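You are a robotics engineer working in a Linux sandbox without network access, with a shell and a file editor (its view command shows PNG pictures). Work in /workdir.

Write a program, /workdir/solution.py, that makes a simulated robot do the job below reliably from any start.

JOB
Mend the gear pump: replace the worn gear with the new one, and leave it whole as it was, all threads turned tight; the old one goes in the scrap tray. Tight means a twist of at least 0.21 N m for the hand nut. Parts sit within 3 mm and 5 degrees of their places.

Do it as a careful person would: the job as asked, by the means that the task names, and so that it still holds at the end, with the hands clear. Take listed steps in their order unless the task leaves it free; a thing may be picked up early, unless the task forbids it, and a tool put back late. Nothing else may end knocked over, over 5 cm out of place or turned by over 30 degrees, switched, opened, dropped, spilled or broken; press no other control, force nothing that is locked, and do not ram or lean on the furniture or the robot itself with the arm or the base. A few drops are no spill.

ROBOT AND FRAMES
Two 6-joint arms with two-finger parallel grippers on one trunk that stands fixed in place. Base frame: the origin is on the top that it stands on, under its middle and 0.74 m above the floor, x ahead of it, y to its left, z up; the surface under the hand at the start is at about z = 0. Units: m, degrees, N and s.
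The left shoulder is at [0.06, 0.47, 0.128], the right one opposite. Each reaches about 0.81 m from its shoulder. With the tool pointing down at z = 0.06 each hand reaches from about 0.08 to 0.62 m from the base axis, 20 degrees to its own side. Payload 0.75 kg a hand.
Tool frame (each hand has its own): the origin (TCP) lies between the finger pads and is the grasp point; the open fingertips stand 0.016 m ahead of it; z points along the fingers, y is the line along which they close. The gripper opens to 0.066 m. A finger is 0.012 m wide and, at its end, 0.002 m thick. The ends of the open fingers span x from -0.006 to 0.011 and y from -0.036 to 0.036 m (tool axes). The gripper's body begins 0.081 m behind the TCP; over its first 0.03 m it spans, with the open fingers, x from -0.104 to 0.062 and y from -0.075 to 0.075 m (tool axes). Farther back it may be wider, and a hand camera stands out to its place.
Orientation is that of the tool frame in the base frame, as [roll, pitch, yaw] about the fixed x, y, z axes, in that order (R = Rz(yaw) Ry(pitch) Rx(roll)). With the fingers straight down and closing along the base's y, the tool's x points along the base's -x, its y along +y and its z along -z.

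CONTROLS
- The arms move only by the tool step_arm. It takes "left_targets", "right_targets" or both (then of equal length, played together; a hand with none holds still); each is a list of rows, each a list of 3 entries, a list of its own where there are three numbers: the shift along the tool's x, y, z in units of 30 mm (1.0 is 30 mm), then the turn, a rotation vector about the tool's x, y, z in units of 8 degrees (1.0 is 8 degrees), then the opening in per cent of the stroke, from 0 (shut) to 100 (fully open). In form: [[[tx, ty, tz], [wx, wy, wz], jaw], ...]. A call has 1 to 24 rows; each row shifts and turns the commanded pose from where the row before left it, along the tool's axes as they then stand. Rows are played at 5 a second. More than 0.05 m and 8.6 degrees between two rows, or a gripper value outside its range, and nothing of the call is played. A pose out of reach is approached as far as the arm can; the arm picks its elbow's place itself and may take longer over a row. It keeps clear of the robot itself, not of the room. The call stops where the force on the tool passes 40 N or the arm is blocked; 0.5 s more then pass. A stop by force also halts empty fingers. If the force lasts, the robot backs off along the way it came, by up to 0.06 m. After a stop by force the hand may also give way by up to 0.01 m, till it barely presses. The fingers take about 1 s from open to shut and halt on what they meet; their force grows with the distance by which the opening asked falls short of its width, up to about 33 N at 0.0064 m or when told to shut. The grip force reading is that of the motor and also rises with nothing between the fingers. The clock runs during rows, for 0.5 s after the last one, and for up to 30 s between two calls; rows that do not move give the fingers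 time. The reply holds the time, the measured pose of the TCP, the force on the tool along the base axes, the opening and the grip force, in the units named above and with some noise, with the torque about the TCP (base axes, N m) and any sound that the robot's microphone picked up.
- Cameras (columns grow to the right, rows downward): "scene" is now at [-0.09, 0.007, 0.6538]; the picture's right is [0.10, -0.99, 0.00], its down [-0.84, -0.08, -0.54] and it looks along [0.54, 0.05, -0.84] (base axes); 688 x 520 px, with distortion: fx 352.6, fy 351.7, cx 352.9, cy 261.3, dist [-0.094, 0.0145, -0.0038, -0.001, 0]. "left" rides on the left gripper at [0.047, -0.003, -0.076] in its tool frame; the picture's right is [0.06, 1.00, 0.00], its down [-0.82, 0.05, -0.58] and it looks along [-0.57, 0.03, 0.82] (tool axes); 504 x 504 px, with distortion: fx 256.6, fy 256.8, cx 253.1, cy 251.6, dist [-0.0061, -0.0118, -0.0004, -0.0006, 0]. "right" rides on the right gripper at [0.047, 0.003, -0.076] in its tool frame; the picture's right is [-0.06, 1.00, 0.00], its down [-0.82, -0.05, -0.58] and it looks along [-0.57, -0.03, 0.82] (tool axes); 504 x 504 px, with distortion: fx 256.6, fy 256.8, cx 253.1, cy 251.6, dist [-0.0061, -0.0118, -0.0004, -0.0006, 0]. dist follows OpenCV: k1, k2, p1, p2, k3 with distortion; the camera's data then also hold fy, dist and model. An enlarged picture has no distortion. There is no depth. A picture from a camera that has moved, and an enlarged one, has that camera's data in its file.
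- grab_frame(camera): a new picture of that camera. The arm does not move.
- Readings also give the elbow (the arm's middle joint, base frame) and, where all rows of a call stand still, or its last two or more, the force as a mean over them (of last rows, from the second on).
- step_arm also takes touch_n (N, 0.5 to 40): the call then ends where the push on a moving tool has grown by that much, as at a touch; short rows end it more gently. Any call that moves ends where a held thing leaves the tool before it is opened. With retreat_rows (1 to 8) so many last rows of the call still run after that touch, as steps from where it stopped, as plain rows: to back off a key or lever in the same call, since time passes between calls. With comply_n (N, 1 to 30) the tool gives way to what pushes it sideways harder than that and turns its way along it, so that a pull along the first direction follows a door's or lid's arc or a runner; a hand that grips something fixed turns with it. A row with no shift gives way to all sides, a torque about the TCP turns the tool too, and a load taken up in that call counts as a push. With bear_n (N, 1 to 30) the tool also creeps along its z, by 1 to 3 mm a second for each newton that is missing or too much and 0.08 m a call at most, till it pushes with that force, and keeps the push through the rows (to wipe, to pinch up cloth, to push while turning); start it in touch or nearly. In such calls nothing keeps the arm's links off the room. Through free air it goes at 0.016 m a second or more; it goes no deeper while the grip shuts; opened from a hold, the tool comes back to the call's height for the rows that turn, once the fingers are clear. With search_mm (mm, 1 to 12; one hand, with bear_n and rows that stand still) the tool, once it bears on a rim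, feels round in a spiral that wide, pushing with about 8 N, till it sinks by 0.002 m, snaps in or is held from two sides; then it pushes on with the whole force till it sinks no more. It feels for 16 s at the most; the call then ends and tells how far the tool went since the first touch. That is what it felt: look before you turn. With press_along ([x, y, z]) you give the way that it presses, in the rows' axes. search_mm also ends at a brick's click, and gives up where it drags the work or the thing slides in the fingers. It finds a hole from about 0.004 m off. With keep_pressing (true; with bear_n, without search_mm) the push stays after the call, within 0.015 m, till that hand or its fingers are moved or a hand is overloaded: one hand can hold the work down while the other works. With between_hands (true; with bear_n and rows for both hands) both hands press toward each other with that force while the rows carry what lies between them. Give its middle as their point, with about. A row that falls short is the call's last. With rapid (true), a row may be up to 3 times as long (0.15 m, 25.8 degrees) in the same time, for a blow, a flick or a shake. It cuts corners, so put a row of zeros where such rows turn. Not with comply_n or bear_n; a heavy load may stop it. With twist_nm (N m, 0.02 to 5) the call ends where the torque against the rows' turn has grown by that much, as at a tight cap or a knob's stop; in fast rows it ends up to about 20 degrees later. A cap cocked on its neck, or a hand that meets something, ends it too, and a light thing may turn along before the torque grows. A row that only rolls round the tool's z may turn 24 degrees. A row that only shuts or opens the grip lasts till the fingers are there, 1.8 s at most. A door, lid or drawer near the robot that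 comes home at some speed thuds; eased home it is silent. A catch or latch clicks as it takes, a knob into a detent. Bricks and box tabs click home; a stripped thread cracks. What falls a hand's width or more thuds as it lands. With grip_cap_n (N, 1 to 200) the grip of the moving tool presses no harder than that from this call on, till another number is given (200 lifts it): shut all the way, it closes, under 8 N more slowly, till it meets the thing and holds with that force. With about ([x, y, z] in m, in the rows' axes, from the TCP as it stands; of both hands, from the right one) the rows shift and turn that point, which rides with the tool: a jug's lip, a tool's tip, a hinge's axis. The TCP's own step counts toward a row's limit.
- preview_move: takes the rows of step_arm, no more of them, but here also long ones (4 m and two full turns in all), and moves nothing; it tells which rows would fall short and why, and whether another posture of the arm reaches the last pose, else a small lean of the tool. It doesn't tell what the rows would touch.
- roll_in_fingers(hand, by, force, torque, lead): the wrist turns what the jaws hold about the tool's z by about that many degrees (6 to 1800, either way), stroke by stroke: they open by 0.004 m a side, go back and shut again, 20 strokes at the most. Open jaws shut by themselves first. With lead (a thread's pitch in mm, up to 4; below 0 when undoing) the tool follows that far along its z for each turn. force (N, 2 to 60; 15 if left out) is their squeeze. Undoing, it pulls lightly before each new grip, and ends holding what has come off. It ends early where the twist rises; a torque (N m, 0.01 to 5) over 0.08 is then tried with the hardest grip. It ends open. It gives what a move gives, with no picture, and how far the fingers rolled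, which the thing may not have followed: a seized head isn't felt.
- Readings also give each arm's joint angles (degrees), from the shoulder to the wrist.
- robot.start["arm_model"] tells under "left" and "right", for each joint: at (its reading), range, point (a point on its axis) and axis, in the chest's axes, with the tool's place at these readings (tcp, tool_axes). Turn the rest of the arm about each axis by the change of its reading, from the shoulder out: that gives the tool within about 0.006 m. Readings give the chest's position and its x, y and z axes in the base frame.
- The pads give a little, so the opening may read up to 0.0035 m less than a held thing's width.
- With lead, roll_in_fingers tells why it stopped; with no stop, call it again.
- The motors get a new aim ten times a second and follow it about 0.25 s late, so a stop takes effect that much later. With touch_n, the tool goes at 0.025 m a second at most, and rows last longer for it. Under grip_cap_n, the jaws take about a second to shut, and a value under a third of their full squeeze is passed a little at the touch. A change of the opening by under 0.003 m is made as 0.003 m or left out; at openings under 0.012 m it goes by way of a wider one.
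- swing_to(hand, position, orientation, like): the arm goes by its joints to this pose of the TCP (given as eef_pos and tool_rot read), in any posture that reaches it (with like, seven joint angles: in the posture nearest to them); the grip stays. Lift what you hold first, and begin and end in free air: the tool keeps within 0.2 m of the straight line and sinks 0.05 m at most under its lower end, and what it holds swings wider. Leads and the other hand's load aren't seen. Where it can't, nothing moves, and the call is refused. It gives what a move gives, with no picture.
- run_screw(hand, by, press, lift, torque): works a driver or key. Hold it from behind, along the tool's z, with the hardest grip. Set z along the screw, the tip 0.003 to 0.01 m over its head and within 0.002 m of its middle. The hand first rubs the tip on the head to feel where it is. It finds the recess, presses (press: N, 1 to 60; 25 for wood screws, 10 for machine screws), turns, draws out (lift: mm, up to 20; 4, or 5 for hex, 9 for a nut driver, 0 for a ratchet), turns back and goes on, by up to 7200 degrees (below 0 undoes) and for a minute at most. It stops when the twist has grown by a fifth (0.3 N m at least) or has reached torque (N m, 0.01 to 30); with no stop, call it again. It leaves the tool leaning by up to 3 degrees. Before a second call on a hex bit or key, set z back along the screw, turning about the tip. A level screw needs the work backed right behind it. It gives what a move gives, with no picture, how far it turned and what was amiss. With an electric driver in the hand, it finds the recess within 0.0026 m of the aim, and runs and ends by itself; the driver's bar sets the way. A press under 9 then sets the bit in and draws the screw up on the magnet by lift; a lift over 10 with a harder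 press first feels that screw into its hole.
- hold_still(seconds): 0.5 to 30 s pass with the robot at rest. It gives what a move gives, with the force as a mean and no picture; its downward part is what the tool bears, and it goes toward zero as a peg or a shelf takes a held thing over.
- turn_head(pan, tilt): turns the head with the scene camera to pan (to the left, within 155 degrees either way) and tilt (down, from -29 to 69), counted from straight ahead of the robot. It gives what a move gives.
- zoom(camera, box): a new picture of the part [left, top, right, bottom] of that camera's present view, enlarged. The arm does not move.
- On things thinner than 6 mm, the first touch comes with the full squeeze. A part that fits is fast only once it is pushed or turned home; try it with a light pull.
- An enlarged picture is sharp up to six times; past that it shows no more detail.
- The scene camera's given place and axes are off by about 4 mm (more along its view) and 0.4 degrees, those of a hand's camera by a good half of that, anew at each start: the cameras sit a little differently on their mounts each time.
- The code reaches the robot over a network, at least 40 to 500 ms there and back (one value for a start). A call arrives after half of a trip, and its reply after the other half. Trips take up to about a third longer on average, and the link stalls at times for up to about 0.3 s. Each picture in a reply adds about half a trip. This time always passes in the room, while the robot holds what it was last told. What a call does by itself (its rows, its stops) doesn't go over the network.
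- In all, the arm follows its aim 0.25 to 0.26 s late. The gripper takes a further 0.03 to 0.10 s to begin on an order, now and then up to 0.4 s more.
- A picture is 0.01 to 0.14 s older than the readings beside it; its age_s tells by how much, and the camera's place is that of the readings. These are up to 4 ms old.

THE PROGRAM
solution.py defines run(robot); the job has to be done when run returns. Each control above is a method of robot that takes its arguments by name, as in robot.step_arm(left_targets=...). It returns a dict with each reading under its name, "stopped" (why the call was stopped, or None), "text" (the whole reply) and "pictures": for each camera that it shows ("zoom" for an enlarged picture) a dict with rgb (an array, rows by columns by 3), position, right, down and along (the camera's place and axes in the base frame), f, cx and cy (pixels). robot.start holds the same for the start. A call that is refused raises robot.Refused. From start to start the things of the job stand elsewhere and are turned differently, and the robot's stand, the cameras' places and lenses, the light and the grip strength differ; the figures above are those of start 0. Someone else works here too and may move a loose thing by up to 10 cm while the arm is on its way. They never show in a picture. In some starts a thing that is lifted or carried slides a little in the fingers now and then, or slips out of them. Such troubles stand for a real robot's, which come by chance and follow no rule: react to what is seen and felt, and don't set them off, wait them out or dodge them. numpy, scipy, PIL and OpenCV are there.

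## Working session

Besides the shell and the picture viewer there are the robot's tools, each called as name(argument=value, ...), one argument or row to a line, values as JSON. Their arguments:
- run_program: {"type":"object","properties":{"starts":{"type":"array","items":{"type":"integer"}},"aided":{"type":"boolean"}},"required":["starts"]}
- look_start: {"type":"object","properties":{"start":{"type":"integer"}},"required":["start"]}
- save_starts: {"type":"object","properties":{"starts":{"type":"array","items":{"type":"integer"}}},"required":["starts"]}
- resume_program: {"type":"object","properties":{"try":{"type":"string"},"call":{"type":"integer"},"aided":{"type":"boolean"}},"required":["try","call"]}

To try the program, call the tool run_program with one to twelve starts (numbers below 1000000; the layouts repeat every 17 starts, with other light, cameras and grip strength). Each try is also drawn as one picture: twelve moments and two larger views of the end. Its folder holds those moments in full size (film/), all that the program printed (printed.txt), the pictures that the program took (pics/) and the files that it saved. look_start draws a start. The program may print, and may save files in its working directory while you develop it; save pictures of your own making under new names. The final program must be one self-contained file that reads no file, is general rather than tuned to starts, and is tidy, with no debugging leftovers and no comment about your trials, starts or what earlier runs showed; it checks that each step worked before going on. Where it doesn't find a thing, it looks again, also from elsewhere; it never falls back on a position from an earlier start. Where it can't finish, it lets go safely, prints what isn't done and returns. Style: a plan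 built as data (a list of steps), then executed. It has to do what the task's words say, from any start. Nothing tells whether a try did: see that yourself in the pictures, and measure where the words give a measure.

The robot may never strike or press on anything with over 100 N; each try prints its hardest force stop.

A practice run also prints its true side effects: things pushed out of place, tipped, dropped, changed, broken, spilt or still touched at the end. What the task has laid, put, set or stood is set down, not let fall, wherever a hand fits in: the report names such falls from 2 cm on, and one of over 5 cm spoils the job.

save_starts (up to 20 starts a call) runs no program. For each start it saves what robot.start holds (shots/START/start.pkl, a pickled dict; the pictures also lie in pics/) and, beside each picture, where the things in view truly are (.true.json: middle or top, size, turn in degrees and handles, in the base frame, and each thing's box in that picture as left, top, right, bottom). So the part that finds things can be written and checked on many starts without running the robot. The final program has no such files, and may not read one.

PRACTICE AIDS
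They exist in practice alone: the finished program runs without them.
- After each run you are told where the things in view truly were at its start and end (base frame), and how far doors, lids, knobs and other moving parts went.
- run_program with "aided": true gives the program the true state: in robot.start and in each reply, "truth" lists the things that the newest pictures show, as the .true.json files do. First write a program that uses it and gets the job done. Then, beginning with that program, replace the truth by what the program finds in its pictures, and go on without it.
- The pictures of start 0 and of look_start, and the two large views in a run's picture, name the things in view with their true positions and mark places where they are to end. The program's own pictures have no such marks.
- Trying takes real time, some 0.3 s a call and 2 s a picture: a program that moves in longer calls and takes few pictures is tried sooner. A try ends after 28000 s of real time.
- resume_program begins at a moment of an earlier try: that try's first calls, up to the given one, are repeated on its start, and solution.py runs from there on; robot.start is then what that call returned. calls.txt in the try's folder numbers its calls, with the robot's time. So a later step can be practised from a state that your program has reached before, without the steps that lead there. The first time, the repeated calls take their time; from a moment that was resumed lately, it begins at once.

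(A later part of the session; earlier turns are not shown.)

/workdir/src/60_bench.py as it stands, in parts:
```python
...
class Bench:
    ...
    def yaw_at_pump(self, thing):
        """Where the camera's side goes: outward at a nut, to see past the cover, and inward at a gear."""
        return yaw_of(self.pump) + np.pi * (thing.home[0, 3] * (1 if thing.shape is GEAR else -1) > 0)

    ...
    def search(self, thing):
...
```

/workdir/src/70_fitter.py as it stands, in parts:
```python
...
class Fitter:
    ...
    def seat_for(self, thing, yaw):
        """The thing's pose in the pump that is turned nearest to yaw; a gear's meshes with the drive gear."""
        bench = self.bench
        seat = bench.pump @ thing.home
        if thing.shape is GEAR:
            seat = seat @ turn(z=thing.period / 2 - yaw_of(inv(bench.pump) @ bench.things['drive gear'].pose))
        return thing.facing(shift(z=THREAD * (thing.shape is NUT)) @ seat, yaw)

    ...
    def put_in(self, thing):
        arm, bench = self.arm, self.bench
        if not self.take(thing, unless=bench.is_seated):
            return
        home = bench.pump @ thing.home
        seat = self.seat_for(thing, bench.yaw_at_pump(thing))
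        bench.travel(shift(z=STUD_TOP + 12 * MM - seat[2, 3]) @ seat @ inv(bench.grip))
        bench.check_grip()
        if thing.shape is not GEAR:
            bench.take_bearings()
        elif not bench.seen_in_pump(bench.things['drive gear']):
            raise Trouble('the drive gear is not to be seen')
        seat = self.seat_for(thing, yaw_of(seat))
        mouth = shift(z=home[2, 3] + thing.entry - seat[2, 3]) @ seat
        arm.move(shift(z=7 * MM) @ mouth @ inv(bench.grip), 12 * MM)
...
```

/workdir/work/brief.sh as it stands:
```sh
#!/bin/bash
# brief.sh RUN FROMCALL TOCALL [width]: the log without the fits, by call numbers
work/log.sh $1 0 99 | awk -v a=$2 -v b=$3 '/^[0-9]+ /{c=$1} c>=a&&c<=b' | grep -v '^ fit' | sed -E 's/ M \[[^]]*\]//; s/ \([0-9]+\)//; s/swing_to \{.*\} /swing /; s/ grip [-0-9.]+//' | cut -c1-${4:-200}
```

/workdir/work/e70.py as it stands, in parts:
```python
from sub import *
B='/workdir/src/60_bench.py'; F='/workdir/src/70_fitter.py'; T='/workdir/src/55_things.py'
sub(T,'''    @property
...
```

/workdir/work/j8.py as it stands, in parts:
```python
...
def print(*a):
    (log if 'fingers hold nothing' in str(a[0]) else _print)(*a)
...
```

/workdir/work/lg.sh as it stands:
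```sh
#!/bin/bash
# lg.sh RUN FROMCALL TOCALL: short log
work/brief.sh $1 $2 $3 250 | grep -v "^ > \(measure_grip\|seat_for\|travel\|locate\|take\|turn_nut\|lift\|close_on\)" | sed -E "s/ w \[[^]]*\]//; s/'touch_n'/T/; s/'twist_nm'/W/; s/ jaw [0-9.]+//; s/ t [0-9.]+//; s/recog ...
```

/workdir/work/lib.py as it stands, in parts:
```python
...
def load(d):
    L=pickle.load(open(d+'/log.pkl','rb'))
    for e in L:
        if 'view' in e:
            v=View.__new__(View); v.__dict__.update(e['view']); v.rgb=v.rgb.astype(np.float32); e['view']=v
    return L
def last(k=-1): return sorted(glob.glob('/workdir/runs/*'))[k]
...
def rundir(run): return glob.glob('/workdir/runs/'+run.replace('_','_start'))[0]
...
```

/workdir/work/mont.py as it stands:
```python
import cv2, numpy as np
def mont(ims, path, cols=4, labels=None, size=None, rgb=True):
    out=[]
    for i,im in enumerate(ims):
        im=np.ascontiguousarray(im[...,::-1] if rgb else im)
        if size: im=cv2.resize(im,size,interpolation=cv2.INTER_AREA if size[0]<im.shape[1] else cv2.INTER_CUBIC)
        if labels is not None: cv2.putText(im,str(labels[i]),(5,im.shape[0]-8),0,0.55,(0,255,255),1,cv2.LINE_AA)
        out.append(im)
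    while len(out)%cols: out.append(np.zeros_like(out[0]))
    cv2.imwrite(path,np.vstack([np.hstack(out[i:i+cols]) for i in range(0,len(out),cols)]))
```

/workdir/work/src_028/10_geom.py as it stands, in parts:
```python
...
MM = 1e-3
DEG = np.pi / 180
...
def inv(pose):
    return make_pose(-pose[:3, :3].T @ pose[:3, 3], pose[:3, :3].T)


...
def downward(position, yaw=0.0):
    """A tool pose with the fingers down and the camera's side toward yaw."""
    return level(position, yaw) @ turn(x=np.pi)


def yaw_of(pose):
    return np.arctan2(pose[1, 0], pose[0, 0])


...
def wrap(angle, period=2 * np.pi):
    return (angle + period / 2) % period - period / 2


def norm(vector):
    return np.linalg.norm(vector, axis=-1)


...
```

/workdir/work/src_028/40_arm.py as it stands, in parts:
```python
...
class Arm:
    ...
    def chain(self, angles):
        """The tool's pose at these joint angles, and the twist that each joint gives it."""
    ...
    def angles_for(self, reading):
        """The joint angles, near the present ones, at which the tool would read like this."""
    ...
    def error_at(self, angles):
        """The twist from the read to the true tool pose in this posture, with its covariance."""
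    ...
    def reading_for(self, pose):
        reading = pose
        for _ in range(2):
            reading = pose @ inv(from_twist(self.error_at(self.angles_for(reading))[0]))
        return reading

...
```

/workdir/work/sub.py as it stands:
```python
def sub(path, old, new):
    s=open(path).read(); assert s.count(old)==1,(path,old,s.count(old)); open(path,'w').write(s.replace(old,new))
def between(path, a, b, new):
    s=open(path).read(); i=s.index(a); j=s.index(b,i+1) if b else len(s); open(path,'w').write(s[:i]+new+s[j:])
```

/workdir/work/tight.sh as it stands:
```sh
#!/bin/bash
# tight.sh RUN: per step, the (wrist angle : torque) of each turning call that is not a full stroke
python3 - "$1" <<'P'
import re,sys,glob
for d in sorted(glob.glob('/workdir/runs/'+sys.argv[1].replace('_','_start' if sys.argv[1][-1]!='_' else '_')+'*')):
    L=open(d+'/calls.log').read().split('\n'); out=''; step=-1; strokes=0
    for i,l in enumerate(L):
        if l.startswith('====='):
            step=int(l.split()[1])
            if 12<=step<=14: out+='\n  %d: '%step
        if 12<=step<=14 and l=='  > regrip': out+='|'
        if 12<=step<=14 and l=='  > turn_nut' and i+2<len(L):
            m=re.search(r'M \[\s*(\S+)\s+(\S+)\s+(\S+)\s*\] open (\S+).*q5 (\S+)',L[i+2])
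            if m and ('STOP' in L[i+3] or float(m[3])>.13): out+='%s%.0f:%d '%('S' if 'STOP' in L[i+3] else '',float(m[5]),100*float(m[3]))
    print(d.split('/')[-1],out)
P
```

```bash
cd /workdir; work/lg.sh 031_49 207 314 | grep -v "TRUE drive\|rec drive" | cut -c1-140 | head -120
```

```text
208 rows 15 d [-126.19 -80.8 -75.71] F [-0.9 3.3 3.2] open 10.8 q5 -12.7 tip [-18.02 -3.89 145.42] yaw 30.4 tilt [-0.28 -1.06]
 rec new gear True sup 0.99 tilt 1 [-14.86 -2.08 135.83]
 TRUE new gear [-15. -2. 135.] yaw 18.0 tilt 1 [0.11, 0.16]
212 rows 7 d [0.71 3.1 67.15] F [1.2 -1.6 6.5] open 10.7 q5 -12.5 tip [-18.35 -2.68 80.94] yaw 30.0 tilt [0.32 -0.84]
213 rows 1 d [-0.9 0.26 3.28] F [1.5 -2.8 6.6] open 10.7 q5 -12.5 tip [-18.54 -3.15 77.33] yaw 30.0 tilt [0.52 -0.59]
 rec new gear True sup 0.99 tilt 0 [-15.39 -1.19 66.52]
 TRUE new gear [-15. -1. 66.] yaw 18.0 tilt 0 [0.041, 0.091]
216 rows 1 d [1.09 -1.4 -10.28] F [9.6 -9. -0.2] open 10.7 q5 -12.1 tip [-18.25 -3.07 79.37] yaw 30.5 tilt [0.11 -0.93]
217 rows 1 d [-1.68 0.14 7.89] F [-7. 8.9 -2.4] open 10.7 q5 -12.1 tip [-18.59 -1.78 76.32] yaw 30.2 tilt [0.56 -0.53]
218 rows 1 d [-1.06 1.96 -10.14] F [-1.5 -0.4 -9.3] open 10.7 q5 -12.3 tip [-19.01 -1.76 76.69] yaw 30.1 tilt [0.44 -0.49]
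 > lower_to
219 {T: 22} rows 4 d [3.39 0.73 21.64] F [5.2 -1. 17.] open 10.7 q5 -12.2 tip [-20.12 -3.37 70.37] yaw 30.5 tilt [0.06 -0.67]
 rec new gear True sup 0.98 tilt 0 [-17.11 -1.6 60.23]
 TRUE new gear [-17. -2. 60.] yaw 18.0 tilt 1 [0.035, 0.085]
 > lower_to
221 {T: 22} rows 7 d [-0.28 0.23 20.45] F [2.2 -2.2 2.7] open 10.8 q5 -12.0 tip [-20.35 -4.09 67.48] yaw 30.5 tilt [-0.46 -1.19]
 STOP row 6 (left hand): the force on the tool changed by as much as was asked
222 swing F [-6.1 4.6
 rec new gear True sup 0.99 tilt 4 [-16.77 -1.38 59.92]
 TRUE new gear [-17. -2. 60.] yaw 17.0 tilt 4 [0.033, 0.086]
224 rows 4 d [0.38 -0.37 -10.21] F [-10. 7.9 -3.6] open 10.7 q5 -11.6 tip [-19.03 -3.14 81.02] yaw 32.0 tilt [1.97 2.08]
225 rows 3 d [2.52 -2.4 8.89] F [3.2 -1.2 6.9] open 10.7 q5 -11.9 tip [-19.61 -2.12 77.97] yaw 31.5 tilt [2.08 2.13]
 rec new gear True sup 0.99 tilt 0 [-15.82 0.28 69.71]
 TRUE new gear [-16. -0. 69.] yaw 18.0 tilt 0 [0.044, 0.094]
228 rows 1 d [-0.16 1.05 -3.78] F [4.7 -4.2 2.7] open 10.7 q5 -11.8 tip [-19.18 -2.07 76.03] yaw 31.5 tilt [2.17 2.01]
 > lower_to
229 {T: 22} rows 4 d [-0.2 1.84 14.77] F [-0.3 -2.2 7.5] open 10.7 q5 -12.0 tip [-19.77 -2.52 66.79] yaw 31.3 tilt [1.88 1.88]
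 rec new gear True sup 0.98 tilt 0 [-15.86 -0.31 59.14]
 TRUE new gear [-16. -1. 58.] yaw 18.0 tilt 0 [0.033, 0.084]
 > lower_to
231 {T: 22} rows 7 d [-1.08 1.05 20.71] F [-2.7 4.2 -4.4] open 10.7 q5 -12.8 tip [-18.8 -1.92 52.65] yaw 30.7 tilt [1.73 1.96]
 STOP row 7 (left hand): the force on the tool changed by as much as was asked
232 swing F [0. -1.1
 rec new gear True sup 1.00 tilt 1 [-15.51 0.39 45.16]
 TRUE new gear [-15. -0. 44.] yaw 17.0 tilt 0 [0.019, 0.069]
234 {T: 22} rows 3 d [1.77 -0.99 12.58] F [-1. 3.3 -1.6] open 10.7 q5 -12.9 tip [-18.79 -1.87 52.55] yaw 30.5 tilt [1.8 1.87]
 STOP row 3 (left hand): the force on the tool changed by as much as was asked
235 swing F [-1.4 0.
 rec new gear True sup 1.00 tilt 1 [-15.43 0.42 45.14]
 TRUE new gear [-15. -0. 44.] yaw 17.0 tilt 0 [0.019, 0.069]
237 rows 7 d [-1.76 -3.95 -35.58] F [-0.6 0.9 -10.8] open 10.7 q5 -12.0 tip [-20.93 -2.75 80.74] yaw 31.1 tilt [1.99 1.96]
238 rows 3 d [3.79 3.48 19.1] F [1.2 -2.5 7.] open 10.7 q5 -11.7 tip [-19.53 -4.01 75.65] yaw 31.7 tilt [2.1 2.1]
 rec new gear True sup 0.99 tilt 0 [-15.7 -1.58 67.69]
 TRUE new gear [-16. -2. 67.] yaw 19.0 tilt 0 [0.042, 0.092]
241 rows 1 d [-0.6 -2.46 -8.79] F [10.7 -9.4 0.9] open 10.7 q5 -11.8 tip [-19.55 -3.64 75.1] yaw 31.4 tilt [1.78 1.67]
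242 rows 1 d [-1.19 0.14 2.4] F [-4.7 6.9 -5.7] open 10.7 q5 -11.5 tip [-19.06 -2.18 75.63] yaw 31.4 tilt [2.1 1.52]
243 rows 1 d [-3.2 2.77 1.31] F [-9.6 7.8 -3.5] open 10.7 q5 -11.8 tip [-20.68 -4.8 76.55] yaw 31.3 tilt [1.9 1.5]
244 rows 1 d [5.28 -2.45 -1.32] F [5.6 -5.1 0.1] open 10.7 q5 -11.9 tip [-20.58 -4.89 76.55] yaw 31.3 tilt [1.9 1.5]
245 rows 1 d [0.48 -0.37 0.43] F [9. -9.1 1.4] open 10.7 q5 -11.7 tip [-18.82 -2.5 74.51] yaw 31.6 tilt [2.11 1.89]
 > lower_to
246 {T: 22} rows 4 d [-0.68 1.78 16.65] F [1.4 -2. 6.6] open 10.7 q5 -11.9 tip [-19.31 -2.93 64.97] yaw 31.3 tilt [2.08 1.92]
 rec new gear True sup 0.97 tilt 0 [-15.84 -0.56 57.65]
 TRUE new gear [-16. -1. 57.] yaw 18.0 tilt 0 [0.032, 0.082]
 > lower_to
248 {T: 22} rows 7 d [-0.56 0.25 20.53] F [-2. 3.2 -4.7] open 10.7 q5 -12.1 tip [-18.6 -2.14 53.47] yaw 30.7 tilt [2.26 1.6]
 STOP row 7 (left hand): the force on the tool changed by as much as was asked
249 swing F [-2.5 1.5 
 rec new gear True sup 0.99 tilt 0 [-15.32 0.5 46.01]
 TRUE new gear [-15. -0. 45.] yaw 18.0 tilt 0 [0.02, 0.07]
251 {T: 22} rows 3 d [1.93 0.23 13.22] F [-2.8 3.4 -3.4] open 10.7 q5 -12.4 tip [-18.69 -1.78 53.04] yaw 30.4 tilt [2.18 1.76]
 STOP row 3 (left hand): the force on the tool changed by as much as was asked
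252 swing F [-2.7 0.
 rec new gear True sup 1.00 tilt 0 [-15.28 0.66 45.56]
 TRUE new gear [-15. -0. 45.] yaw 17.0 tilt 0 [0.02, 0.07]
254 rows 7 d [-1.87 -3. -34.91] F [-0.5 1.1 -10.9] open 10.7 q5 -11.8 tip [-19.19 -2.81 80.65] yaw 31.1 tilt [2.47 1.92]
255 rows 3 d [4.53 -0.58 19.17] F [2.8 -0.5 5.7] open 10.7 q5 -11.6 tip [-19.58 -1.46 74.86] yaw 31.2 tilt [2.6 2.05]
 rec new gear True sup 0.99 tilt 1 [-15.77 0.81 67.18]
 TRUE new gear [-16. 1. 67.] yaw 18.0 tilt 0 [0.042, 0.092]
 > lower_to
258 {T: 22} rows 4 d [-0.21 2.12 9.8] F [3.7 -1.6 6.7] open 10.7 q5 -10.8 tip [-19.75 -1.88 65.33] yaw 31.7 tilt [2.28 1.49]
 rec new gear True sup 0.97 tilt 0 [-16.24 0.32 57.61]
 TRUE new gear [-16. -0. 57.] yaw 19.0 tilt 0 [0.032, 0.082]
 > lower_to
260 {T: 22} rows 6 d [-1.29 3.46 20.26] F [-4.6 4.6 -5.3] open 10.7 q5 -12.0 tip [-18.83 -1.71 52.26] yaw 30.7 tilt [2.01 1.23]
 STOP row 6 (left hand): the force on the tool changed by as much as was asked
261 swing F [-0.7 1
 rec new gear True sup 1.00 tilt 1 [-15.4 0.27 45.07]
 TRUE new gear [-15. -0. 44.] yaw 18.0 tilt 1 [0.019, 0.069]
263 {T: 22} rows 3 d [-5.22 1.33 6.64] F [3.7 -4.2 1.8] open 10.7 q5 -12.2 tip [-18.95 -1.69 52.74] yaw 30.5 tilt [2.15 1.41]
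 STOP row 3 (left hand): the force on the tool changed by as much as was asked
264 swing F [-5.1 4.
 rec new gear True sup 1.00 tilt 1 [-15.48 0.76 44.98]
 TRUE new gear [-15. 1. 44.] yaw 17.0 tilt 0 [0.019, 0.069]
266 rows 7 d [-1.64 -1.66 -35.04] F [-0.1 0.9 -10.8] open 10.7 q5 -11.2 tip [-20.01 -2.66 81.26] yaw 31.4 tilt [2.36 1.64]
267 rows 3 d [5.05 1.81 18.73] F [1.5 -2.4 6.2] open 10.7 q5 -11.5 tip [-18.7 -1.95 76.07] yaw 31.3 tilt [2.6 1.82]
 rec new gear True sup 0.99 tilt 0 [-15.03 0.16 68.34]
 TRUE new gear [-15. -0. 68.] yaw 18.0 tilt 0 [0.043, 0.093]
 > lower_to
270 {T: 22} rows 4 d [-0.71 0.3 10.4] F [1.1 -3. 6.3] open 10.7 q5 -11.6 tip [-18.22 -1.71 65.65] yaw 31.1 tilt [2.57 1.86]
 rec new gear True sup 0.99 tilt 0 [-14.84 0.69 58.18]
 TRUE new gear [-15. -0. 58.] yaw 18.0 tilt 0 [0.033, 0.083]
 > lower_to
272 {T: 22} rows 7 d [-1.86 0.54 20.33] F [-4.3 5. -5.8] open 10.7 q5 -11.7 tip [-18.71 -1.68 52.21] yaw 31.0 tilt [2.02 1.37]
 STOP row 7 (left hand): the force on the tool changed by as much as was asked
273 swing F [-5.5 4.
 rec new gear True sup 1.00 tilt 1 [-15.4 0.61 44.68]
 TRUE new gear [-15. -0. 44.] yaw 18.0 tilt 1 [0.019, 0.069]
275 {T: 22} rows 3 d [-4.52 0.57 6.62] F [3.6 -3.7 2.6] open 10.7 q5 -12.3 tip [-18.93 -1.54 52.5] yaw 30.4 tilt [2.19 1.55]
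 STOP row 3 (left hand): the force on the tool changed by as much as was asked
276 swing F [-5.2 4
 rec new gear True sup 1.00 tilt 1 [-15.27 0.37 44.94]
 TRUE new gear [-15. -0. 44.] yaw 17.0 tilt 0 [0.019, 0.069]
278 rows 7 d [-1.78 -2.69 -35.38] F [0.3 0.2 -10.3] open 10.7 q5 -11.5 tip [-20.75 -1.76 80.94] yaw 30.8 tilt [2.56 1.73]
279 rows 3 d [3.91 2.14 18.89] F [1.9 -2.6 6.7] open 10.7 q5 -11.2 tip [-19.79 -1.59 75.19] yaw 31.2 tilt [2.81 1.82]
 rec new gear True sup 0.99 tilt 1 [-15.69 0.76 67.57]
 TRUE new gear [-16. 1. 67.] yaw 18.0 tilt 0 [0.042, 0.092]
282 rows 1 d [-0.8 -1.13 -9.19] F [9.6 -9.9 0.3] open 10.7 q5 -11.3 tip [-20.77 -2.66 75.73] yaw 31.3 tilt [2.3 1.52]
283 rows 1 d [1.69 -0.23 3.39] F [7.2 -9.5 0.] open 10.7 q5 -11.4 tip [-20.23 -1.64 74.89] yaw 31.2 tilt [2.25 1.6]
284 rows 1 d [-4.6 1.14 -2.43] F [-6.6 5.1 -6.] open 10.7 q5 -11.5 tip [-19.82 -1.88 74.9] yaw 31.2 tilt [2.28 1.74]
285 rows 1 d [-0.21 -1.2 -0.73] F [-1.4 2.4 -2.8] open 10.7 q5 -11.2 tip [-20.53 -1.64 75.61] yaw 31.3 tilt [2.32 1.65]
286 rows 1 d [1.91 1.72 3.15] F [-0.9 -0.8 -0.7] open 10.7 q5 -11.2 tip [-20.04 -2.78 75.55] yaw 31.3 tilt [2.43 1.49]
 > lower_to
287 {T: 22} rows 4 d [1.4 -1.07 15.75] F [3.4 -0.8 6.3] open 10.7 q5 -11.2 tip [-19.53 -2.04 65.19] yaw 31.1 tilt [2.56 1.63]
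 rec new gear True sup 0.98 tilt 0 [-15.7 0.31 57.75]
 TRUE new gear [-16. -0. 57.] yaw 18.0 tilt 0 [0.032, 0.082]
 > lower_to
289 {T: 22} rows 7 d [-0.21 3.36 20.37] F [1.2 -0.1 -1.4] open 10.7 q5 -12.2 tip [-18.69 -1.64 53.07] yaw 30.5 tilt [2.35 1.65]
 STOP row 7 (left hand): the force on the tool changed by as much as was asked
290 swing F [-2.8 0.4 
 rec new gear True sup 1.00 tilt 0 [-15.19 0.41 45.7]
```

```bash
cd /workdir && work/tight.sh 031_ | cut -c1-170 | head -40
```

```text
031_start49 
  12: |||||||S-38:-19 -38:40 -41:37 -43:47 -44:42 
  13: |||||||S-36:-54 -37:28 -39:43 -40:49 
  14: |163:45 162:50 
031_start50 
  12: ||162:14 |||||S-25:-52 -26:40 -28:59 -28:64 
  13: |||||||S-63:-50 -64:44 -65:53 
  14: |162:35 160:25 157:26 155:34 153:50 152:55 
031_start51 
  12: |||||||S-24:-53 -25:23 -27:40 -29:49 -30:50 
  13: |||||||S-87:-44 -87:42 -88:54 
  14: |163:35 160:31 157:20 155:23 152:37 150:48 149:47 
031_start52 
  12: |||||||S-34:-40 -34:47 -35:56 
  13: |||||||S-29:-41 -30:50 -31:50 
  14: |162:47 162:39 159:47 158:39 156:43 154:30 152:33 148:14 147:39 145:41 144:47 
031_start53 
  12: |||||||S-38:-61 -39:32 -42:38 -44:50 -44:53 
  13: |||||||S-27:-23 -28:27 -31:25 -33:37 -36:40 -37:55 -39:45 
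  14: |163:62 162:60 
031_start54 
  12: |||||||S-28:-41 -29:47 -30:51 
  13: |||||||S-31:-39 -31:41 -32:48 
  14: |163:28 160:15 158:28 155:31 153:40 151:45 150:50 
031_start55 
  12: ||||||163:14 |164:15 158:15 156:16 151:15 |S80:-27 78:23 77:32 74:24 72:39 |162:17 160:24 158:20 155:30 153:35 151:49 150:38 148:43 147:47 
  13: |||||||S-33:-23 -33:59 -34:66 
  14: |163:43 162:46 
031_start56 
  12: |||||||S-32:-43 -33:40 -35:55 -36:55 
  13: |||||||S-30:-55 -31:40 -33:47 -34:57 
  14: |164:33 162:47 161:52 
031_start57 
  12: |||||||S-30:-47 -30:44 -32:43 
  13: |||||||S-42:-44 -43:41 -44:41 
  14: |164:37 161:32 158:28 155:20 153:26 151:38 149:50 148:50 
031_start58 
  12: ||162:14 ||162:14 |162:14 -165:14 |162:15 |S-41:-46 -43:41 -43:42 
  13: |||||||S-38:-43 -39:47 -40:45 
  14: |165:53 164:60 
```

```bash
cd /workdir && cat > work/t56.py <<'EOF'
import re,glob,sys
for d in sorted(glob.glob('/workdir/runs/'+sys.argv[1])):
    L=open(d+'/calls.log').read().split('\n'); step=-1; out=[]
    for i,l in enumerate(L):
        if l.startswith('====='): step=int(l.split()[1])
        if step==8 and "'touch_n': 22" in l:
            m=re.search(r'tip \[\s*(\S+)\s+(\S+)\s+(\S+)\s*\] yaw (\S+) tilt \[(.*)\]',L[i+1])
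            if float(m[3])<60: out.append('%.1f%s'%(float(m[3]),'S' if 'STOP' in L[i+2] else '')); last=m
    if out: print(d[-11:],'yaw',last[4],'tilt',last[5],' '.join(out))
EOF
python3 work/t56.py "0[23][14589]_*"; work/lg.sh 031_49 296 314 | grep -v "TRUE drive\|rec drive" | cut -c1-140 | head -40
```

```text
024_start26 yaw -1.1 tilt -0.1  -0.35 51.0
024_start27 yaw -13.2 tilt -0.35  0.45 51.5
024_start29 yaw 23.0 tilt  0.04 -0.02 50.7
024_start30 yaw 6.3 tilt  0.11 -0.22 51.5
024_start31 yaw 19.4 tilt -0.35  0.53 49.6
025_start33 yaw -0.5 tilt -0.35 -0.53 51.8
025_start34 yaw -19.1 tilt 0.1  0.03 50.4
025_start35 yaw -30.2 tilt -0.35 -0.09 49.9
025_start36 yaw 6.8 tilt 0.23 0.18 50.3
025_start37 yaw 3.8 tilt  0.2  -0.46 50.1
025_start38 yaw -9.7 tilt  7.74 -1.32 57.1S 57.5S 56.4S 57.3S 56.9S 57.0S 57.2S 57.5S 57.0S 57.7S 57.4S 48.0
025_start39 yaw -20.7 tilt 0.22 0.52 50.4
025_start40 yaw 8.3 tilt 0.06 0.21 49.5
025_start42 yaw -33.9 tilt -0.12 -0.03 50.5 50.5
025_start43 yaw 36.1 tilt -0.33  0.37 51.0
025_start44 yaw -27.6 tilt 0.1 0.5 51.2
028_start47 yaw -10.5 tilt  0.14 -0.38 50.1
031_start49 yaw -4.7 tilt  3.15 -0.33 52.6S 52.5S 53.5S 53.0S 52.3S 52.7S 52.2S 52.5S 53.1S 52.9S 48.4
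031_start50 yaw -0.8 tilt  0.03 -0.39 51.0
031_start51 yaw 32.2 tilt 0.03 0.42 50.4
031_start52 yaw 0.2 tilt -0.19  0.28 49.8
031_start53 yaw -29.4 tilt 0.31 0.62 50.9
031_start54 yaw -32.4 tilt 0.01 0.1  50.2
031_start55 yaw 32.9 tilt 0.28 0.22 50.1
031_start56 yaw -21.6 tilt -0.75 -0.7  51.2
031_start57 yaw 7.4 tilt -0.1  -0.97 50.2
031_start58 yaw 28.3 tilt -0.03  0.14 50.3
031_start59 yaw 2.4 tilt -0.19 -0.31 50.2
031_start60 yaw 36.0 tilt -0.34  0.23 50.6
296 rows 2 d [0.1 -0.89 -5.1] F [0.3 0.7 -11.1] open 10.7 q5 -11.0 tip [-19.68 -2.88 87.17] yaw 31.3 tilt [2.61 1.41]
 rec new gear True sup 1.00 tilt 0 [-16.14 -0.67 79.69]
 TRUE new gear [-16. -1. 80.] yaw 18.0 tilt 0 [0.055, 0.105]
298 rows 11 d [5.65 -7. -45.32] F [9.5 -7.7 3.3] open 10.7 q5 -45.6 tip [-20.43 -1.04 140.66] yaw -4.6 tilt [3.12 0.09]
 rec new gear True sup 0.99 tilt 0 [-16. -1.67 133.38]
 TRUE new gear [-16. -1. 132.] yaw -18.0 tilt 0 [0.107, 0.157]
302 rows 7 d [-1.24 2.85 67.01] F [2. -2.5 6.5] open 10.7 q5 -45.2 tip [-20.26 -0.14 78.63] yaw -5.0 tilt [3.21 -0.01]
303 rows 1 d [0.21 0.36 1.8] F [1.1 -3.7 5.9] open 10.7 q5 -45.1 tip [-19.73 -0.04 76.27] yaw -4.9 tilt [2.98 -0.17]
 rec new gear True sup 1.00 tilt 0 [-15.46 -0.1 67.87]
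 TRUE new gear [-15. -0. 68.] yaw -18.0 tilt 0 [0.043, 0.093]
 > lower_to
306 {T: 22} rows 4 d [0.31 0.84 11.46] F [2.9 -1.1 7.3] open 10.7 q5 -44.0 tip [-19.9 1.11 65.58] yaw -4.4 tilt [3.2 -0.29]
 rec new gear True sup 0.98 tilt 0 [-15.73 0.6 57.72]
 TRUE new gear [-16. 1. 57.] yaw -17.0 tilt 0 [0.032, 0.082]
 > lower_to
308 {T: 22} rows 6 d [0.94 2.6 20.34] F [2.2 -6.2 19.5] open 10.7 q5 -44.5 tip [-19.29 0.19 48.36] yaw -4.7 tilt [3.15 -0.33]
 rec new gear True sup 0.99 tilt 0 [-15.47 -0.49 40.79]
 TRUE new gear [-15. -0. 40.] yaw -18.0 tilt 0 [0.015, 0.065]
 > let_go
310 rows 3 d [-2.72 0.95 -9.06] F [-4.8 3.1 -2.3] open 25.7 q5 -44.6 tip [-19.51 -0.19 49.03] yaw -4.7 tilt [2.95 -0.35]
311 rows 4 d [-1.43 -1.1 -47.61] F [-1. 0.3 -9.8] open 25.7 q5 -45.2 tip [-20.86 -1.62 89.96] yaw -4.7 tilt [2.86 -0.42]
 rec new gear True sup 0.98 tilt 0 [-15.45 0.33 40.13]
 TRUE new gear [-15. -0. 40.] yaw -19.0 tilt 0 [0.015, 0.065]
step 8 put in the new gear ok call 313 real 560
LEADS [-0.27 -1.78 -0.85 -0.19 -0.31 -0.18 0.32 0. 0.3 0.15 0.49 0.47]
314 hold_still {'seconds': 0.5} F [0.6 -1.7 -8.2] open 25.7 q5 -45.2 tip [-20.91 -1.67 90.57] yaw -4.8 tilt [2.8 -0.48]
===== 9 put back the wear plate
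```

```bash
cd /workdir && cat > work/e71.py <<'EOF'
from sub import *
F='/workdir/src/70_fitter.py'
sub(F,'''        seat = self.seat_for(thing, bench.yaw_at_pump(thing))
''','''        seat = self.seat_for(thing, bench.yaw_at_pump(thing) + wrap(yaw_of(thing.pose) - yaw_of(arm.pose), np.pi))
''')
EOF
work/py work/e71.py; grep -n "did not close" runs/031_start55/calls.log; awk '/^===== 12/,/did not close/' runs/031_start55/calls.log | grep -v "^  >\|fit\|TRUE" | tail -64 | sed -E "s/step_arm +//; s/ d \[[^]]*\]//; s/\([0-9]+\) //" | paste - - | cut -c1-220
```

```text
1245:PRINT screw on the left nut: the fingers did not close on the nut
352 rows 1 w [-0.39 -0.11  0.73] jaw 35.4	      t 530.8 F [-11.9   3.2  -1.4] M [0.24 0.3  0.  ] open 35.1 grip 0.8 q5 164.3 tip [45.65 -0.09 88.07] yaw -135.2 tilt [0.17 0.08]
353 rows 5 w [0.27 0.06 2.48] jaw 0.0	      t 532.6 F [-4.6 -3.8  0.3] M [ 0.09 -0.29  0.02] open 28.1 grip 32.6 q5 162.3 tip [42.84  1.17 88.02] yaw -137.1 tilt [-0.38  0.4 ]
354 {'twist_nm': 0.15} rows 14 w [  0.    0.  327.3] jaw 0.0	      t 536.4 F [-5.2 -0.3 -1.6] M [0.46 0.19 0.01] open 28.1 grip 32.8 q5 -164.6 tip [45.11 -3.6  87.12] yaw -104.0 tilt [-0.43 -0.  ]
355 rows 17 w [   0.05    0.13 -330.6 ] jaw 35.4	      t 540.6 F [ 2.1 -2.  -0.7] M [ 0.11  0.08 -0.07] open 35.1 grip 0.2 q5 164.6 tip [46.43  2.18 88.  ] yaw -135.1 tilt [ 0.12 -0.13]
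356 rows 1 w [-0.4  -0.08  0.72] jaw 35.4	      t 541.5 F [-12.8   2.9  -1.6] M [ 0.21  0.22 -0.01] open 35.4 grip 1.0 q5 163.6 tip [45.89  0.28 87.1 ] yaw -135.1 tilt [-0.35  0.26]
357 rows 5 w [-0.14  0.19  2.51] jaw 0.0	      t 543.3 F [ 2.2 -6.6  5.5] M [0.36 0.48 0.03] open 28.1 grip 33.5 q5 161.5 tip [43.06  1.57 86.94] yaw -137.0 tilt [-0.98  0.66]
358 {'twist_nm': 0.15} rows 22 w [  0.    0.  326.5] jaw 0.0	      t 548.7 F [-5.5 -0.5 -0.1] M [0.62 0.08 0.07] open 28.1 grip 33.0 q5 -164.6 tip [44.87 -3.55 86.36] yaw -103.4 tilt [-0.84 -0.06]
359 rows 17 w [   0.56    0.21 -330.29] jaw 35.4	      t 552.9 F [ 6.9 -4.  -0.2] M [0.21 0.25 0.02] open 35.1 grip 0.1 q5 165.2 tip [46.09  2.31 86.24] yaw -134.6 tilt [0.27 0.02]
360 rows 1 w [-0.33 -0.07  0.84] jaw 35.4	      t 553.8 F [-11.9   3.4  -1.8] M [ 0.28  0.33 -0.03] open 35.4 grip 0.4 q5 164.8 tip [46.2   0.32 86.46] yaw -134.6 tilt [0.12 0.01]
361 rows 5 w [0.23 0.1  2.45] jaw 0.0	      t 555.6 F [-0.6 -2.7  0.5] M [-0.16  0.36  0.14] open 28.1 grip 33.4 q5 163.3 tip [43.26  1.77 86.31] yaw -136.0 tilt [-0.51  0.39]
362 {'twist_nm': 0.15} rows 22 w [  0.    0.  328.3] jaw 0.0	      t 560.6 F [-3.3 -1.1 -1.6] M [0.31 0.3  0.11] open 28.1 grip 33.2 q5 -165.5 tip [45.12 -3.18 85.33] yaw -104.6 tilt [-0.65  0.02]
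363 rows 17 w [   0.08    0.05 -331.3 ] jaw 35.4	      t 564.9 F [ 5.2 -4.4 -0.7] M [ 0.23  0.19 -0.02] open 35.1 grip 0.0 q5 165.1 tip [46.07  2.57 86.53] yaw -134.8 tilt [ 0.2  -0.05]
364 rows 1 w [-0.36 -0.06  0.75] jaw 35.4	      t 565.7 F [-11.7   3.3  -2.6] M [ 0.19  0.29 -0.04] open 35.1 grip 0.4 q5 164.9 tip [46.08  0.4  86.65] yaw -134.5 tilt [ 0.06 -0.06]
365 rows 5 w [0.25 0.15 2.19] jaw 0.0	      t 567.5 F [-0.4 -3.5  1.5] M [-0.21  0.46  0.15] open 28.1 grip 32.8 q5 163.5 tip [43.19  1.74 86.4 ] yaw -135.8 tilt [-0.49  0.25]
366 rows 1 w [0.  0.  2.5] jaw 0.0	      t 568.3 F [-4.8 -3.8  0.5] M [-0.19 -0.11  0.02] open 28.1 grip 32.9 q5 160.4 tip [42.96  1.84 86.4 ] yaw -138.8 tilt [-0.55  0.26]
367 rows 1 w [0.  0.  2.5] jaw 0.0	      t 569.1 F [-0.6 -3.9  0.7] M [-0.26  0.33  0.15] open 28.1 grip 33.1 q5 158.2 tip [42.86  2.   86.4 ] yaw -141.2 tilt [-0.6   0.28]
368 rows 1 w [0.  0.  2.5] jaw 0.0	      t 569.9 F [-1.2 -2.4  1.7] M [-0.37  0.28  0.16] open 28.1 grip 32.9 q5 155.8 tip [42.8   2.11 86.4 ] yaw -143.7 tilt [-0.5   0.28]
369 rows 1 w [0.  0.  2.5] jaw 0.0	      t 570.8 F [-5.8 -3.5  0. ] M [ 0.06 -0.32  0.03] open 28.1 grip 33.4 q5 153.0 tip [42.65  2.21 86.4 ] yaw -146.4 tilt [-0.56  0.29]
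370 rows 1 w [0.  0.  2.5] jaw 0.0	      t 571.6 F [-3.7 -3.7  1.9] M [-0.03 -0.07  0.15] open 28.1 grip 33.2 q5 151.0 tip [42.44  2.1  86.49] yaw -148.5 tilt [-0.6   0.31]
371 rows 1 w [0.  0.  2.5] jaw 0.0	      t 572.4 F [-4.2 -4.   1.8] M [-0.08 -0.1   0.11] open 28.1 grip 33.6 q5 148.5 tip [42.37  2.29 86.4 ] yaw -151.0 tilt [-0.51  0.29]
372 rows 1 w [0.  0.  2.5] jaw 0.0	      t 573.2 F [-4.2 -3.3  1. ] M [-0.2   0.02  0.11] open 28.1 grip 32.9 q5 145.9 tip [42.24  2.39 86.39] yaw -153.6 tilt [-0.56  0.31]
373 {'twist_nm': 0.15} rows 21 w [  0.    0.  310.9] jaw 0.0	      t 578.0 F [-3.5 -0.4  0.3] M [0.34 0.31 0.01] open 28.1 grip 33.2 q5 -165.0 tip [44.89 -3.28 85.61] yaw -104.4 tilt [-0.49 -0.31]
374 rows 17 w [   0.14   -0.05 -331.  ] jaw 35.4	      t 582.3 F [ 5.5 -2.4 -0.7] M [0.05 0.22 0.04] open 35.1 grip 0.1 q5 165.1 tip [46.49  2.49 85.92] yaw -134.8 tilt [ 0.2  -0.05]
375 rows 1 w [-0.39 -0.09  0.48] jaw 35.4	      t 583.1 F [-13.5   3.6  -3.9] M [ 0.04 -0.08 -0.05] open 35.4 grip 1.1 q5 164.1 tip [45.39 -0.05 85.52] yaw -134.9 tilt [-0.27  0.33]
376 rows 5 w [-0.14  0.13  2.54] jaw 0.0	      t 584.9 F [ 3.3 -6.3  5.8] M [0.36 0.44 0.02] open 27.8 grip 33.1 q5 162.1 tip [42.32  1.44 85.47] yaw -136.6 tilt [-0.9   0.73]
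377 {'twist_nm': 0.15} rows 22 w [  0.    0.  327.1] jaw 0.0	      t 587.0 F [-4.9 -0.6  0.2] M [ 0.04  0.23 -0.27] open 25.5 grip 32.8 q5 80.1 tip [38.76  8.48 85.58] yaw 141.4 tilt [-1.61  2.13]
      STOP stopped in row 8 (left hand): the torque grew by the amount asked; the commanded pose is now the measured one	378 swing_to {'hand': 'left', 'position': [0.2567570128367009, 0.35888870279068064, 0.1071245853565
      t 587.9 F [ 4.3 -2.1  0.1] M [0.05 0.02 0.14] open 25.5 grip 33.2 q5 80.7 tip [38.56  8.39 85.68] yaw 142.0 tilt [-1.62  2.12]	379 rows 1 w [0.  0.  2.5] jaw 0.0
      t 588.7 F [ 1.6 -2.   0. ] M [-0.09 -0.33  0.23] open 25.2 grip 32.7 q5 78.5 tip [38.52  8.86 85.69] yaw 139.8 tilt [-1.67  2.22]	380 rows 1 w [0.  0.  2.5] jaw 0.0
      t 589.5 F [ 5.3 -2.2  0.1] M [-0.25 -0.16  0.32] open 24.9 grip 33.3 q5 76.9 tip [38.34  9.06 85.49] yaw 138.0 tilt [-1.57  2.34]	381 rows 1 w [0.  0.  2.5] jaw 0.0
      t 590.4 F [ 7.1 -4.5  2.3] M [0.2  0.28 0.24] open 24.9 grip 32.3 q5 74.2 tip [38.28  9.84 85.8 ] yaw 135.3 tilt [-1.6   2.46]	382 rows 1 w [0.  0.  2.5] jaw 0.0
      t 591.2 F [ 3.8 -3.2  2.6] M [0.03 0.05 0.39] open 24.6 grip 32.7 q5 72.1 tip [38.51 10.08 85.8 ] yaw 133.2 tilt [-1.49  2.44]	PRINT screw on the left nut: the fingers did not close on the nut
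```

```bash
cd /workdir && cat > work/t57.py <<'EOF'
import re,glob,sys,numpy as np
for d in sorted(glob.glob('/workdir/runs/'+sys.argv[1])):
    L=open(d+'/calls.log').read().split('\n'); step=-1; Y={}; op=[]; sh={}; prev=None
    for i,l in enumerate(L):
        if l.startswith('====='): step=int(l.split()[1])
        m=re.search(r'TRUE hand nut \[\s*(\S+)\s+(\S+)\s+(\S+)\s*\] yaw (\S+)',l)
        if m and step>=12 and abs(abs(float(m[1]))-46)<2 and float(m[3])<85:
            s=Y.setdefault((float(m[1])>0),[]); e='%d:%d'%(step,float(m[4])%360)
            if not s or s[-1]!=e: s.append(e)
        m=re.search(r'open (\S+) grip (\S+) q5 (\S+) tip \[\s*(\S+)\s+(\S+)\s+(\S+)\s*\] yaw (\S+)',l)
        if m and step in(1,2,12,13,14):
            o,g,q,x,y,z,yaw=map(float,m.groups())
            if g>15 and z<100 and abs(abs(x)-46)<12 and abs(y)<12:
                op.append(o)
                if abs(abs(q)-163)<5: a=np.radians(yaw); sh.setdefault((step,q>0),[]).append((x-46*np.sign(x))*np.sin(a)-y*np.cos(a))
    if op: print(d[-6:],'open %.1f %.1f'%(np.median(op),min(op)),'L',*Y.get(True,[]),'R',*Y.get(False,[]),' ey',' '.join('%d%s%.1f'%(k[0],'p' if k[1] else 'm',np.median(v)) for k,v in sorted(sh.items()) if k[0] in(12,13)))
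EOF
python3 work/t57.py "0[23][15]_*"
```

```text
tart33 open 28.1 28.1 L 12:101 13:101 14:101 14:100 R 13:276 14:276  ey 12m0.4 12p1.0 13m-0.2 13p-0.6
tart34 open 28.1 26.5 L 12:98 13:98 13:99 14:99 R 13:359 13:267 14:267  ey 12m0.5 12p-0.0 13m0.0 13p-0.2
tart35 open 27.9 27.9 L 12:86 13:86 14:86 R 13:281 14:281  ey 12m0.2 12p-0.7 13m0.3 13p-0.0
tart36 open 28.0 24.8 L 12:102 13:102 14:102 R 13:298 14:298  ey 12m0.3 12p2.2 13m-0.2 13p0.1
tart37 open 28.1 28.1 L 12:3 13:3 14:3 14:2 R 13:223 14:223  ey 12m0.2 12p-1.4 13m1.1 13p-0.1
tart38 open 28.1 24.7 L 12:86 13:86 14:86 14:85 R 13:281 13:280 14:280  ey 12m-0.1 12p-1.2 13m0.8 13p-0.2
tart39 open 28.1 28.1 L 12:97 13:97 14:97 14:96 R 13:295 14:295 14:296  ey 12m0.3 12p-0.6 13m0.5 13p-0.5
tart40 open 28.1 27.9 L 12:104 13:104 14:104 14:103 R 13:287 14:287  ey 12m0.1 12p-0.6 13m-0.2 13p-1.0
tart41 open 28.3 28.0 L R  ey 
tart42 open 28.5 28.1 L R  ey 
tart43 open 28.1 28.1 L 12:98 13:98 14:98 R 13:311 14:311  ey 12m0.2 12p-1.1 13m0.6 13p-0.2
tart44 open 28.3 27.9 L 12:89 13:89 14:89 R 13:292 14:292  ey 12m-0.1 12p-0.0 13m0.4 13p-0.1
tart49 open 28.1 27.9 L 12:88 13:88 14:88 14:86 R 13:256 14:256  ey 12m0.5 12p1.2 13m-0.7 13p-0.2
tart50 open 28.1 28.1 L 12:104 13:104 14:104 R 13:264 14:264  ey 12m0.4 12p-0.4 13m0.3 13p-0.2
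tart51 open 28.1 28.1 L 12:99 13:99 14:99 R 13:208 14:208  ey 12m0.6 12p0.2 13m0.3 13p0.1
tart52 open 28.1 27.9 L 12:97 13:97 14:97 14:96 R 13:298 14:298  ey 12m0.4 12p-0.9 13m0.0 13p-0.6
tart53 open 28.1 28.0 L 12:103 13:103 14:103 14:102 R 13:307 14:307  ey 12m0.3 12p0.5 13m-0.0 13p-0.4
tart54 open 28.1 28.0 L 12:100 13:100 14:100 14:99 R 13:292 14:292  ey 12m-0.2 12p0.2 13m-0.4 13p-0.9
tart55 open 28.1 24.6 L 12:102 12:97 13:97 14:97 14:96 R 13:269 14:269  ey 12m0.2 12p3.3 13m-0.7 13p-0.2
tart56 open 28.1 28.1 L 12:98 13:98 14:98 R 13:293 14:293  ey 12m-0.4 12p-0.4 13m0.1 13p-0.7
tart57 open 28.0 28.0 L 12:91 13:91 14:91 14:90 R 13:274 14:274  ey 12m0.2 12p0.5 13m0.0 13p-0.2
tart58 open 28.1 28.1 L 12:85 13:85 14:85 14:84 R 13:284 14:284  ey 12m0.5 12p-3.3 13m1.3 13p-0.7
tart59 open 28.1 28.1 L 12:81 13:81 14:81 14:80 R 13:282 14:282  ey 12m0.1 12p-0.5 13m0.8 13p0.2
tart60 open 28.5 25.4 L 12:101 13:101 13:102 14:102 14:101 R 13:313 14:313  ey 12m0.4 12p0.7 13m0.1 13p-0.4
```

```bash
cd /workdir && cat work/state.py | head -30; cat > work/t58.py <<'EOF'
from lib import *
import __main__
for run in sys.argv[1:]:
    s=pickle.load(open(rundir(run)+'/ckpt_13.pkl','rb')); arm=Arm.__new__(Arm); arm.__dict__.update(s['arm']); P=s['bench']['pump']
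    S=arm.sightings; print(run,len(S))
    base=arm.angles_for(arm.reading_for(P@downward((.046,0,.102),0)))
    for q in (base[5]/DEG,163,-163):
        a=base.copy(); a[5]=q*DEG; T,J=arm.chain(a)
        e=lambda tw_:(P[:3,:3].T@T[:3,:3]@tw_[:3])/MM
        print(' q5 %.0f est'%q,e(arm.error_at(a)[0]))
        apart=[norm((a-p)*[.6,1,1,1,1,.3])+.05*abs(l) for p,l,_,_ in S]
        if q!=-163:
          for k in np.argsort(apart)[:6]:
            p,l,o,c=S[k]; C=np.linalg.inv(c+np.eye(6)/(3*DEG)**2); sd=np.sqrt(np.diag(J@C@J.T))
            print('    #%d ap %.2f'%(k,apart[k]),np.round((p-a)/DEG),'load',l,'e',e(J@o),'sd',sd[:3]/MM)
EOF
work/py work/t58.py 031_55 031_58
```

```text
from lib import *
class Fake:
    Refused=KeyError
    def preview_move(s,**k): return {'text':'every row is in reach'}
def state(run,n):
    s=pickle.load(open(rundir(run)+'/ckpt_%02d.pkl'%n,'rb'))
    def new(cls,d): o=cls.__new__(cls); o.__dict__.update(d); return o
    view=lambda d:new(View,dict(d,blocked=np.zeros(d['blocked'],np.uint8)))
    robot=Fake(); arm=new(Arm,dict(s['arm'],robot=robot))
    b=new(Bench,dict(s['bench'],robot=robot,arm=arm,things=loose_things(),scene=view(s['scene']),eye=new(HandCamera,dict(s['eye'],robot=robot,arm=arm,lens=view(s['lens'])))))
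    for k,v in s['things'].items(): b.things[k].home,b.things[k].pose=v[:2]
    b.held=b.things.get(s['held'])
    return new(Fitter,dict(arm=arm,bench=b)),b
031_55 34
 q5 -60 est [ 9.63 -0.07 -0.72]
    #32 ap 0.09 [-0. -2. -3. -0.  4.  0.] load 0.0 e [ 9.61 -0.51 -0.73] sd [0.16 0.14 0.17]
    #2 ap 0.10 [-0. -2. -3. -0.  5.  0.] load 0.0 e [ 9.7  -0.28 -0.6 ] sd [0.16 0.14 0.17]
    #28 ap 0.12 [ 0. -1. -3. -0.  5.  0.] load 0.4 e [ 9.93 -0.08 -0.95] sd [0.35 0.3  0.2 ]
    #30 ap 0.13 [-0. -2. -4. -0.  6.  0.] load 0.0 e [ 9.87 -0.3  -0.88] sd [0.35 0.26 0.2 ]
    #23 ap 0.17 [10.  5. -5. -1. -0. 10.] load 0.0 e [ 9.3   2.11 -0.67] sd [0.07 0.09 0.15]
    #27 ap 0.17 [ 0. -2. -5. -0.  7.  0.] load 0.4 e [10.02 -0.19 -0.95] sd [0.38 0.29 0.2 ]
 q5 163 est [ 9.95  4.04 -1.  ]
    #4 ap 0.36 [ 18.   9. -12.   0.   3. -26.] load 0.0 e [10.    4.39 -1.04] sd [0.15 0.08 0.19]
    #3 ap 0.41 [ 18.   8. -16.   0.   9. -25.] load 0.0 e [10.06  4.36 -0.99] sd [0.19 0.11 0.2 ]
    #0 ap 0.75 [   7.   -0.  -13.    1.   13. -129.] load 0.0 e [10.37  1.13 -0.95] sd [0.26 0.23 0.23]
    #17 ap 0.95 [  13.    7.   -7.   -0.    0. -178.] load 0.0 e [ 9.41  2.5  -0.97] sd [0.08 0.06 0.1 ]
    #16 ap 1.02 [  13.    8.   -5.   -0.   -2. -178.] load 1.2 e [ 9.38  2.47 -0.92] sd [0.07 0.06 0.12]
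    #15 ap 1.05 [  13.    3.  -14.   -0.   11. -177.] load 1.2 e [ 9.87  2.33 -0.66] sd [0.15 0.13 0.14]
 q5 -163 est [ 9.75 -0.37 -0.79]
031_58 31
 q5 -53 est [-2.74  1.87 -1.11]
    #2 ap 0.09 [ 0. -2. -3. -0.  4. -1.] load 0.0 e [-2.75  2.26 -1.15] sd [0.15 0.13 0.17]
    #29 ap 0.12 [ 0. -2. -3. -0.  6. -0.] load 0.0 e [-2.71  2.13 -1.1 ] sd [0.36 0.26 0.2 ]
    #27 ap 0.13 [ 1. -1. -3. -1.  5.  1.] load 0.4 e [-2.56  2.2  -1.08] sd [0.36 0.28 0.19]
    #20 ap 0.17 [ 8.  6. -5. -0. -1.  8.] load 0.0 e [-2.7   0.42 -1.13] sd [0.06 0.06 0.11]
    #22 ap 0.18 [ 8.  6. -6. -0.  1.  8.] load 0.0 e [-2.6   0.28 -1.06] sd [0.07 0.08 0.15]
    #26 ap 0.18 [ 1. -3. -5. -1.  7.  1.] load 0.4 e [-2.62  2.4  -1.11] sd [0.41 0.32 0.19]
 q5 163 est [-1.23 -0.82 -1.07]
    #4 ap 0.38 [ 14.  11. -15.   0.   5. -23.] load 0.0 e [-1.04 -1.06 -1.02] sd [0.16 0.08 0.2 ]
    #3 ap 0.43 [ 14.   8. -18.   0.  10. -23.] load 0.0 e [-1.18 -0.76 -1.02] sd [0.22 0.12 0.22]
    #0 ap 0.70 [  10.    1.  -14.   -2.   12. -117.] load 0.0 e [-1.94  0.09 -1.42] sd [0.26 0.21 0.22]
    #17 ap 0.96 [  10.    8.   -9.   -0.    1. -177.] load 0.0 e [-2.34 -0.36 -1.16] sd [0.08 0.05 0.09]
    #16 ap 1.02 [  10.    9.   -8.   -0.   -1. -177.] load 1.2 e [-2.22 -0.26 -1.11] sd [0.07 0.05 0.12]
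    #15 ap 1.05 [  10.    4.  -16.   -0.   11. -177.] load 1.2 e [-2.56 -0.48 -0.99] sd [0.17 0.12 0.15]
 q5 -163 est [-2.72  2.14 -1.1 ]
```

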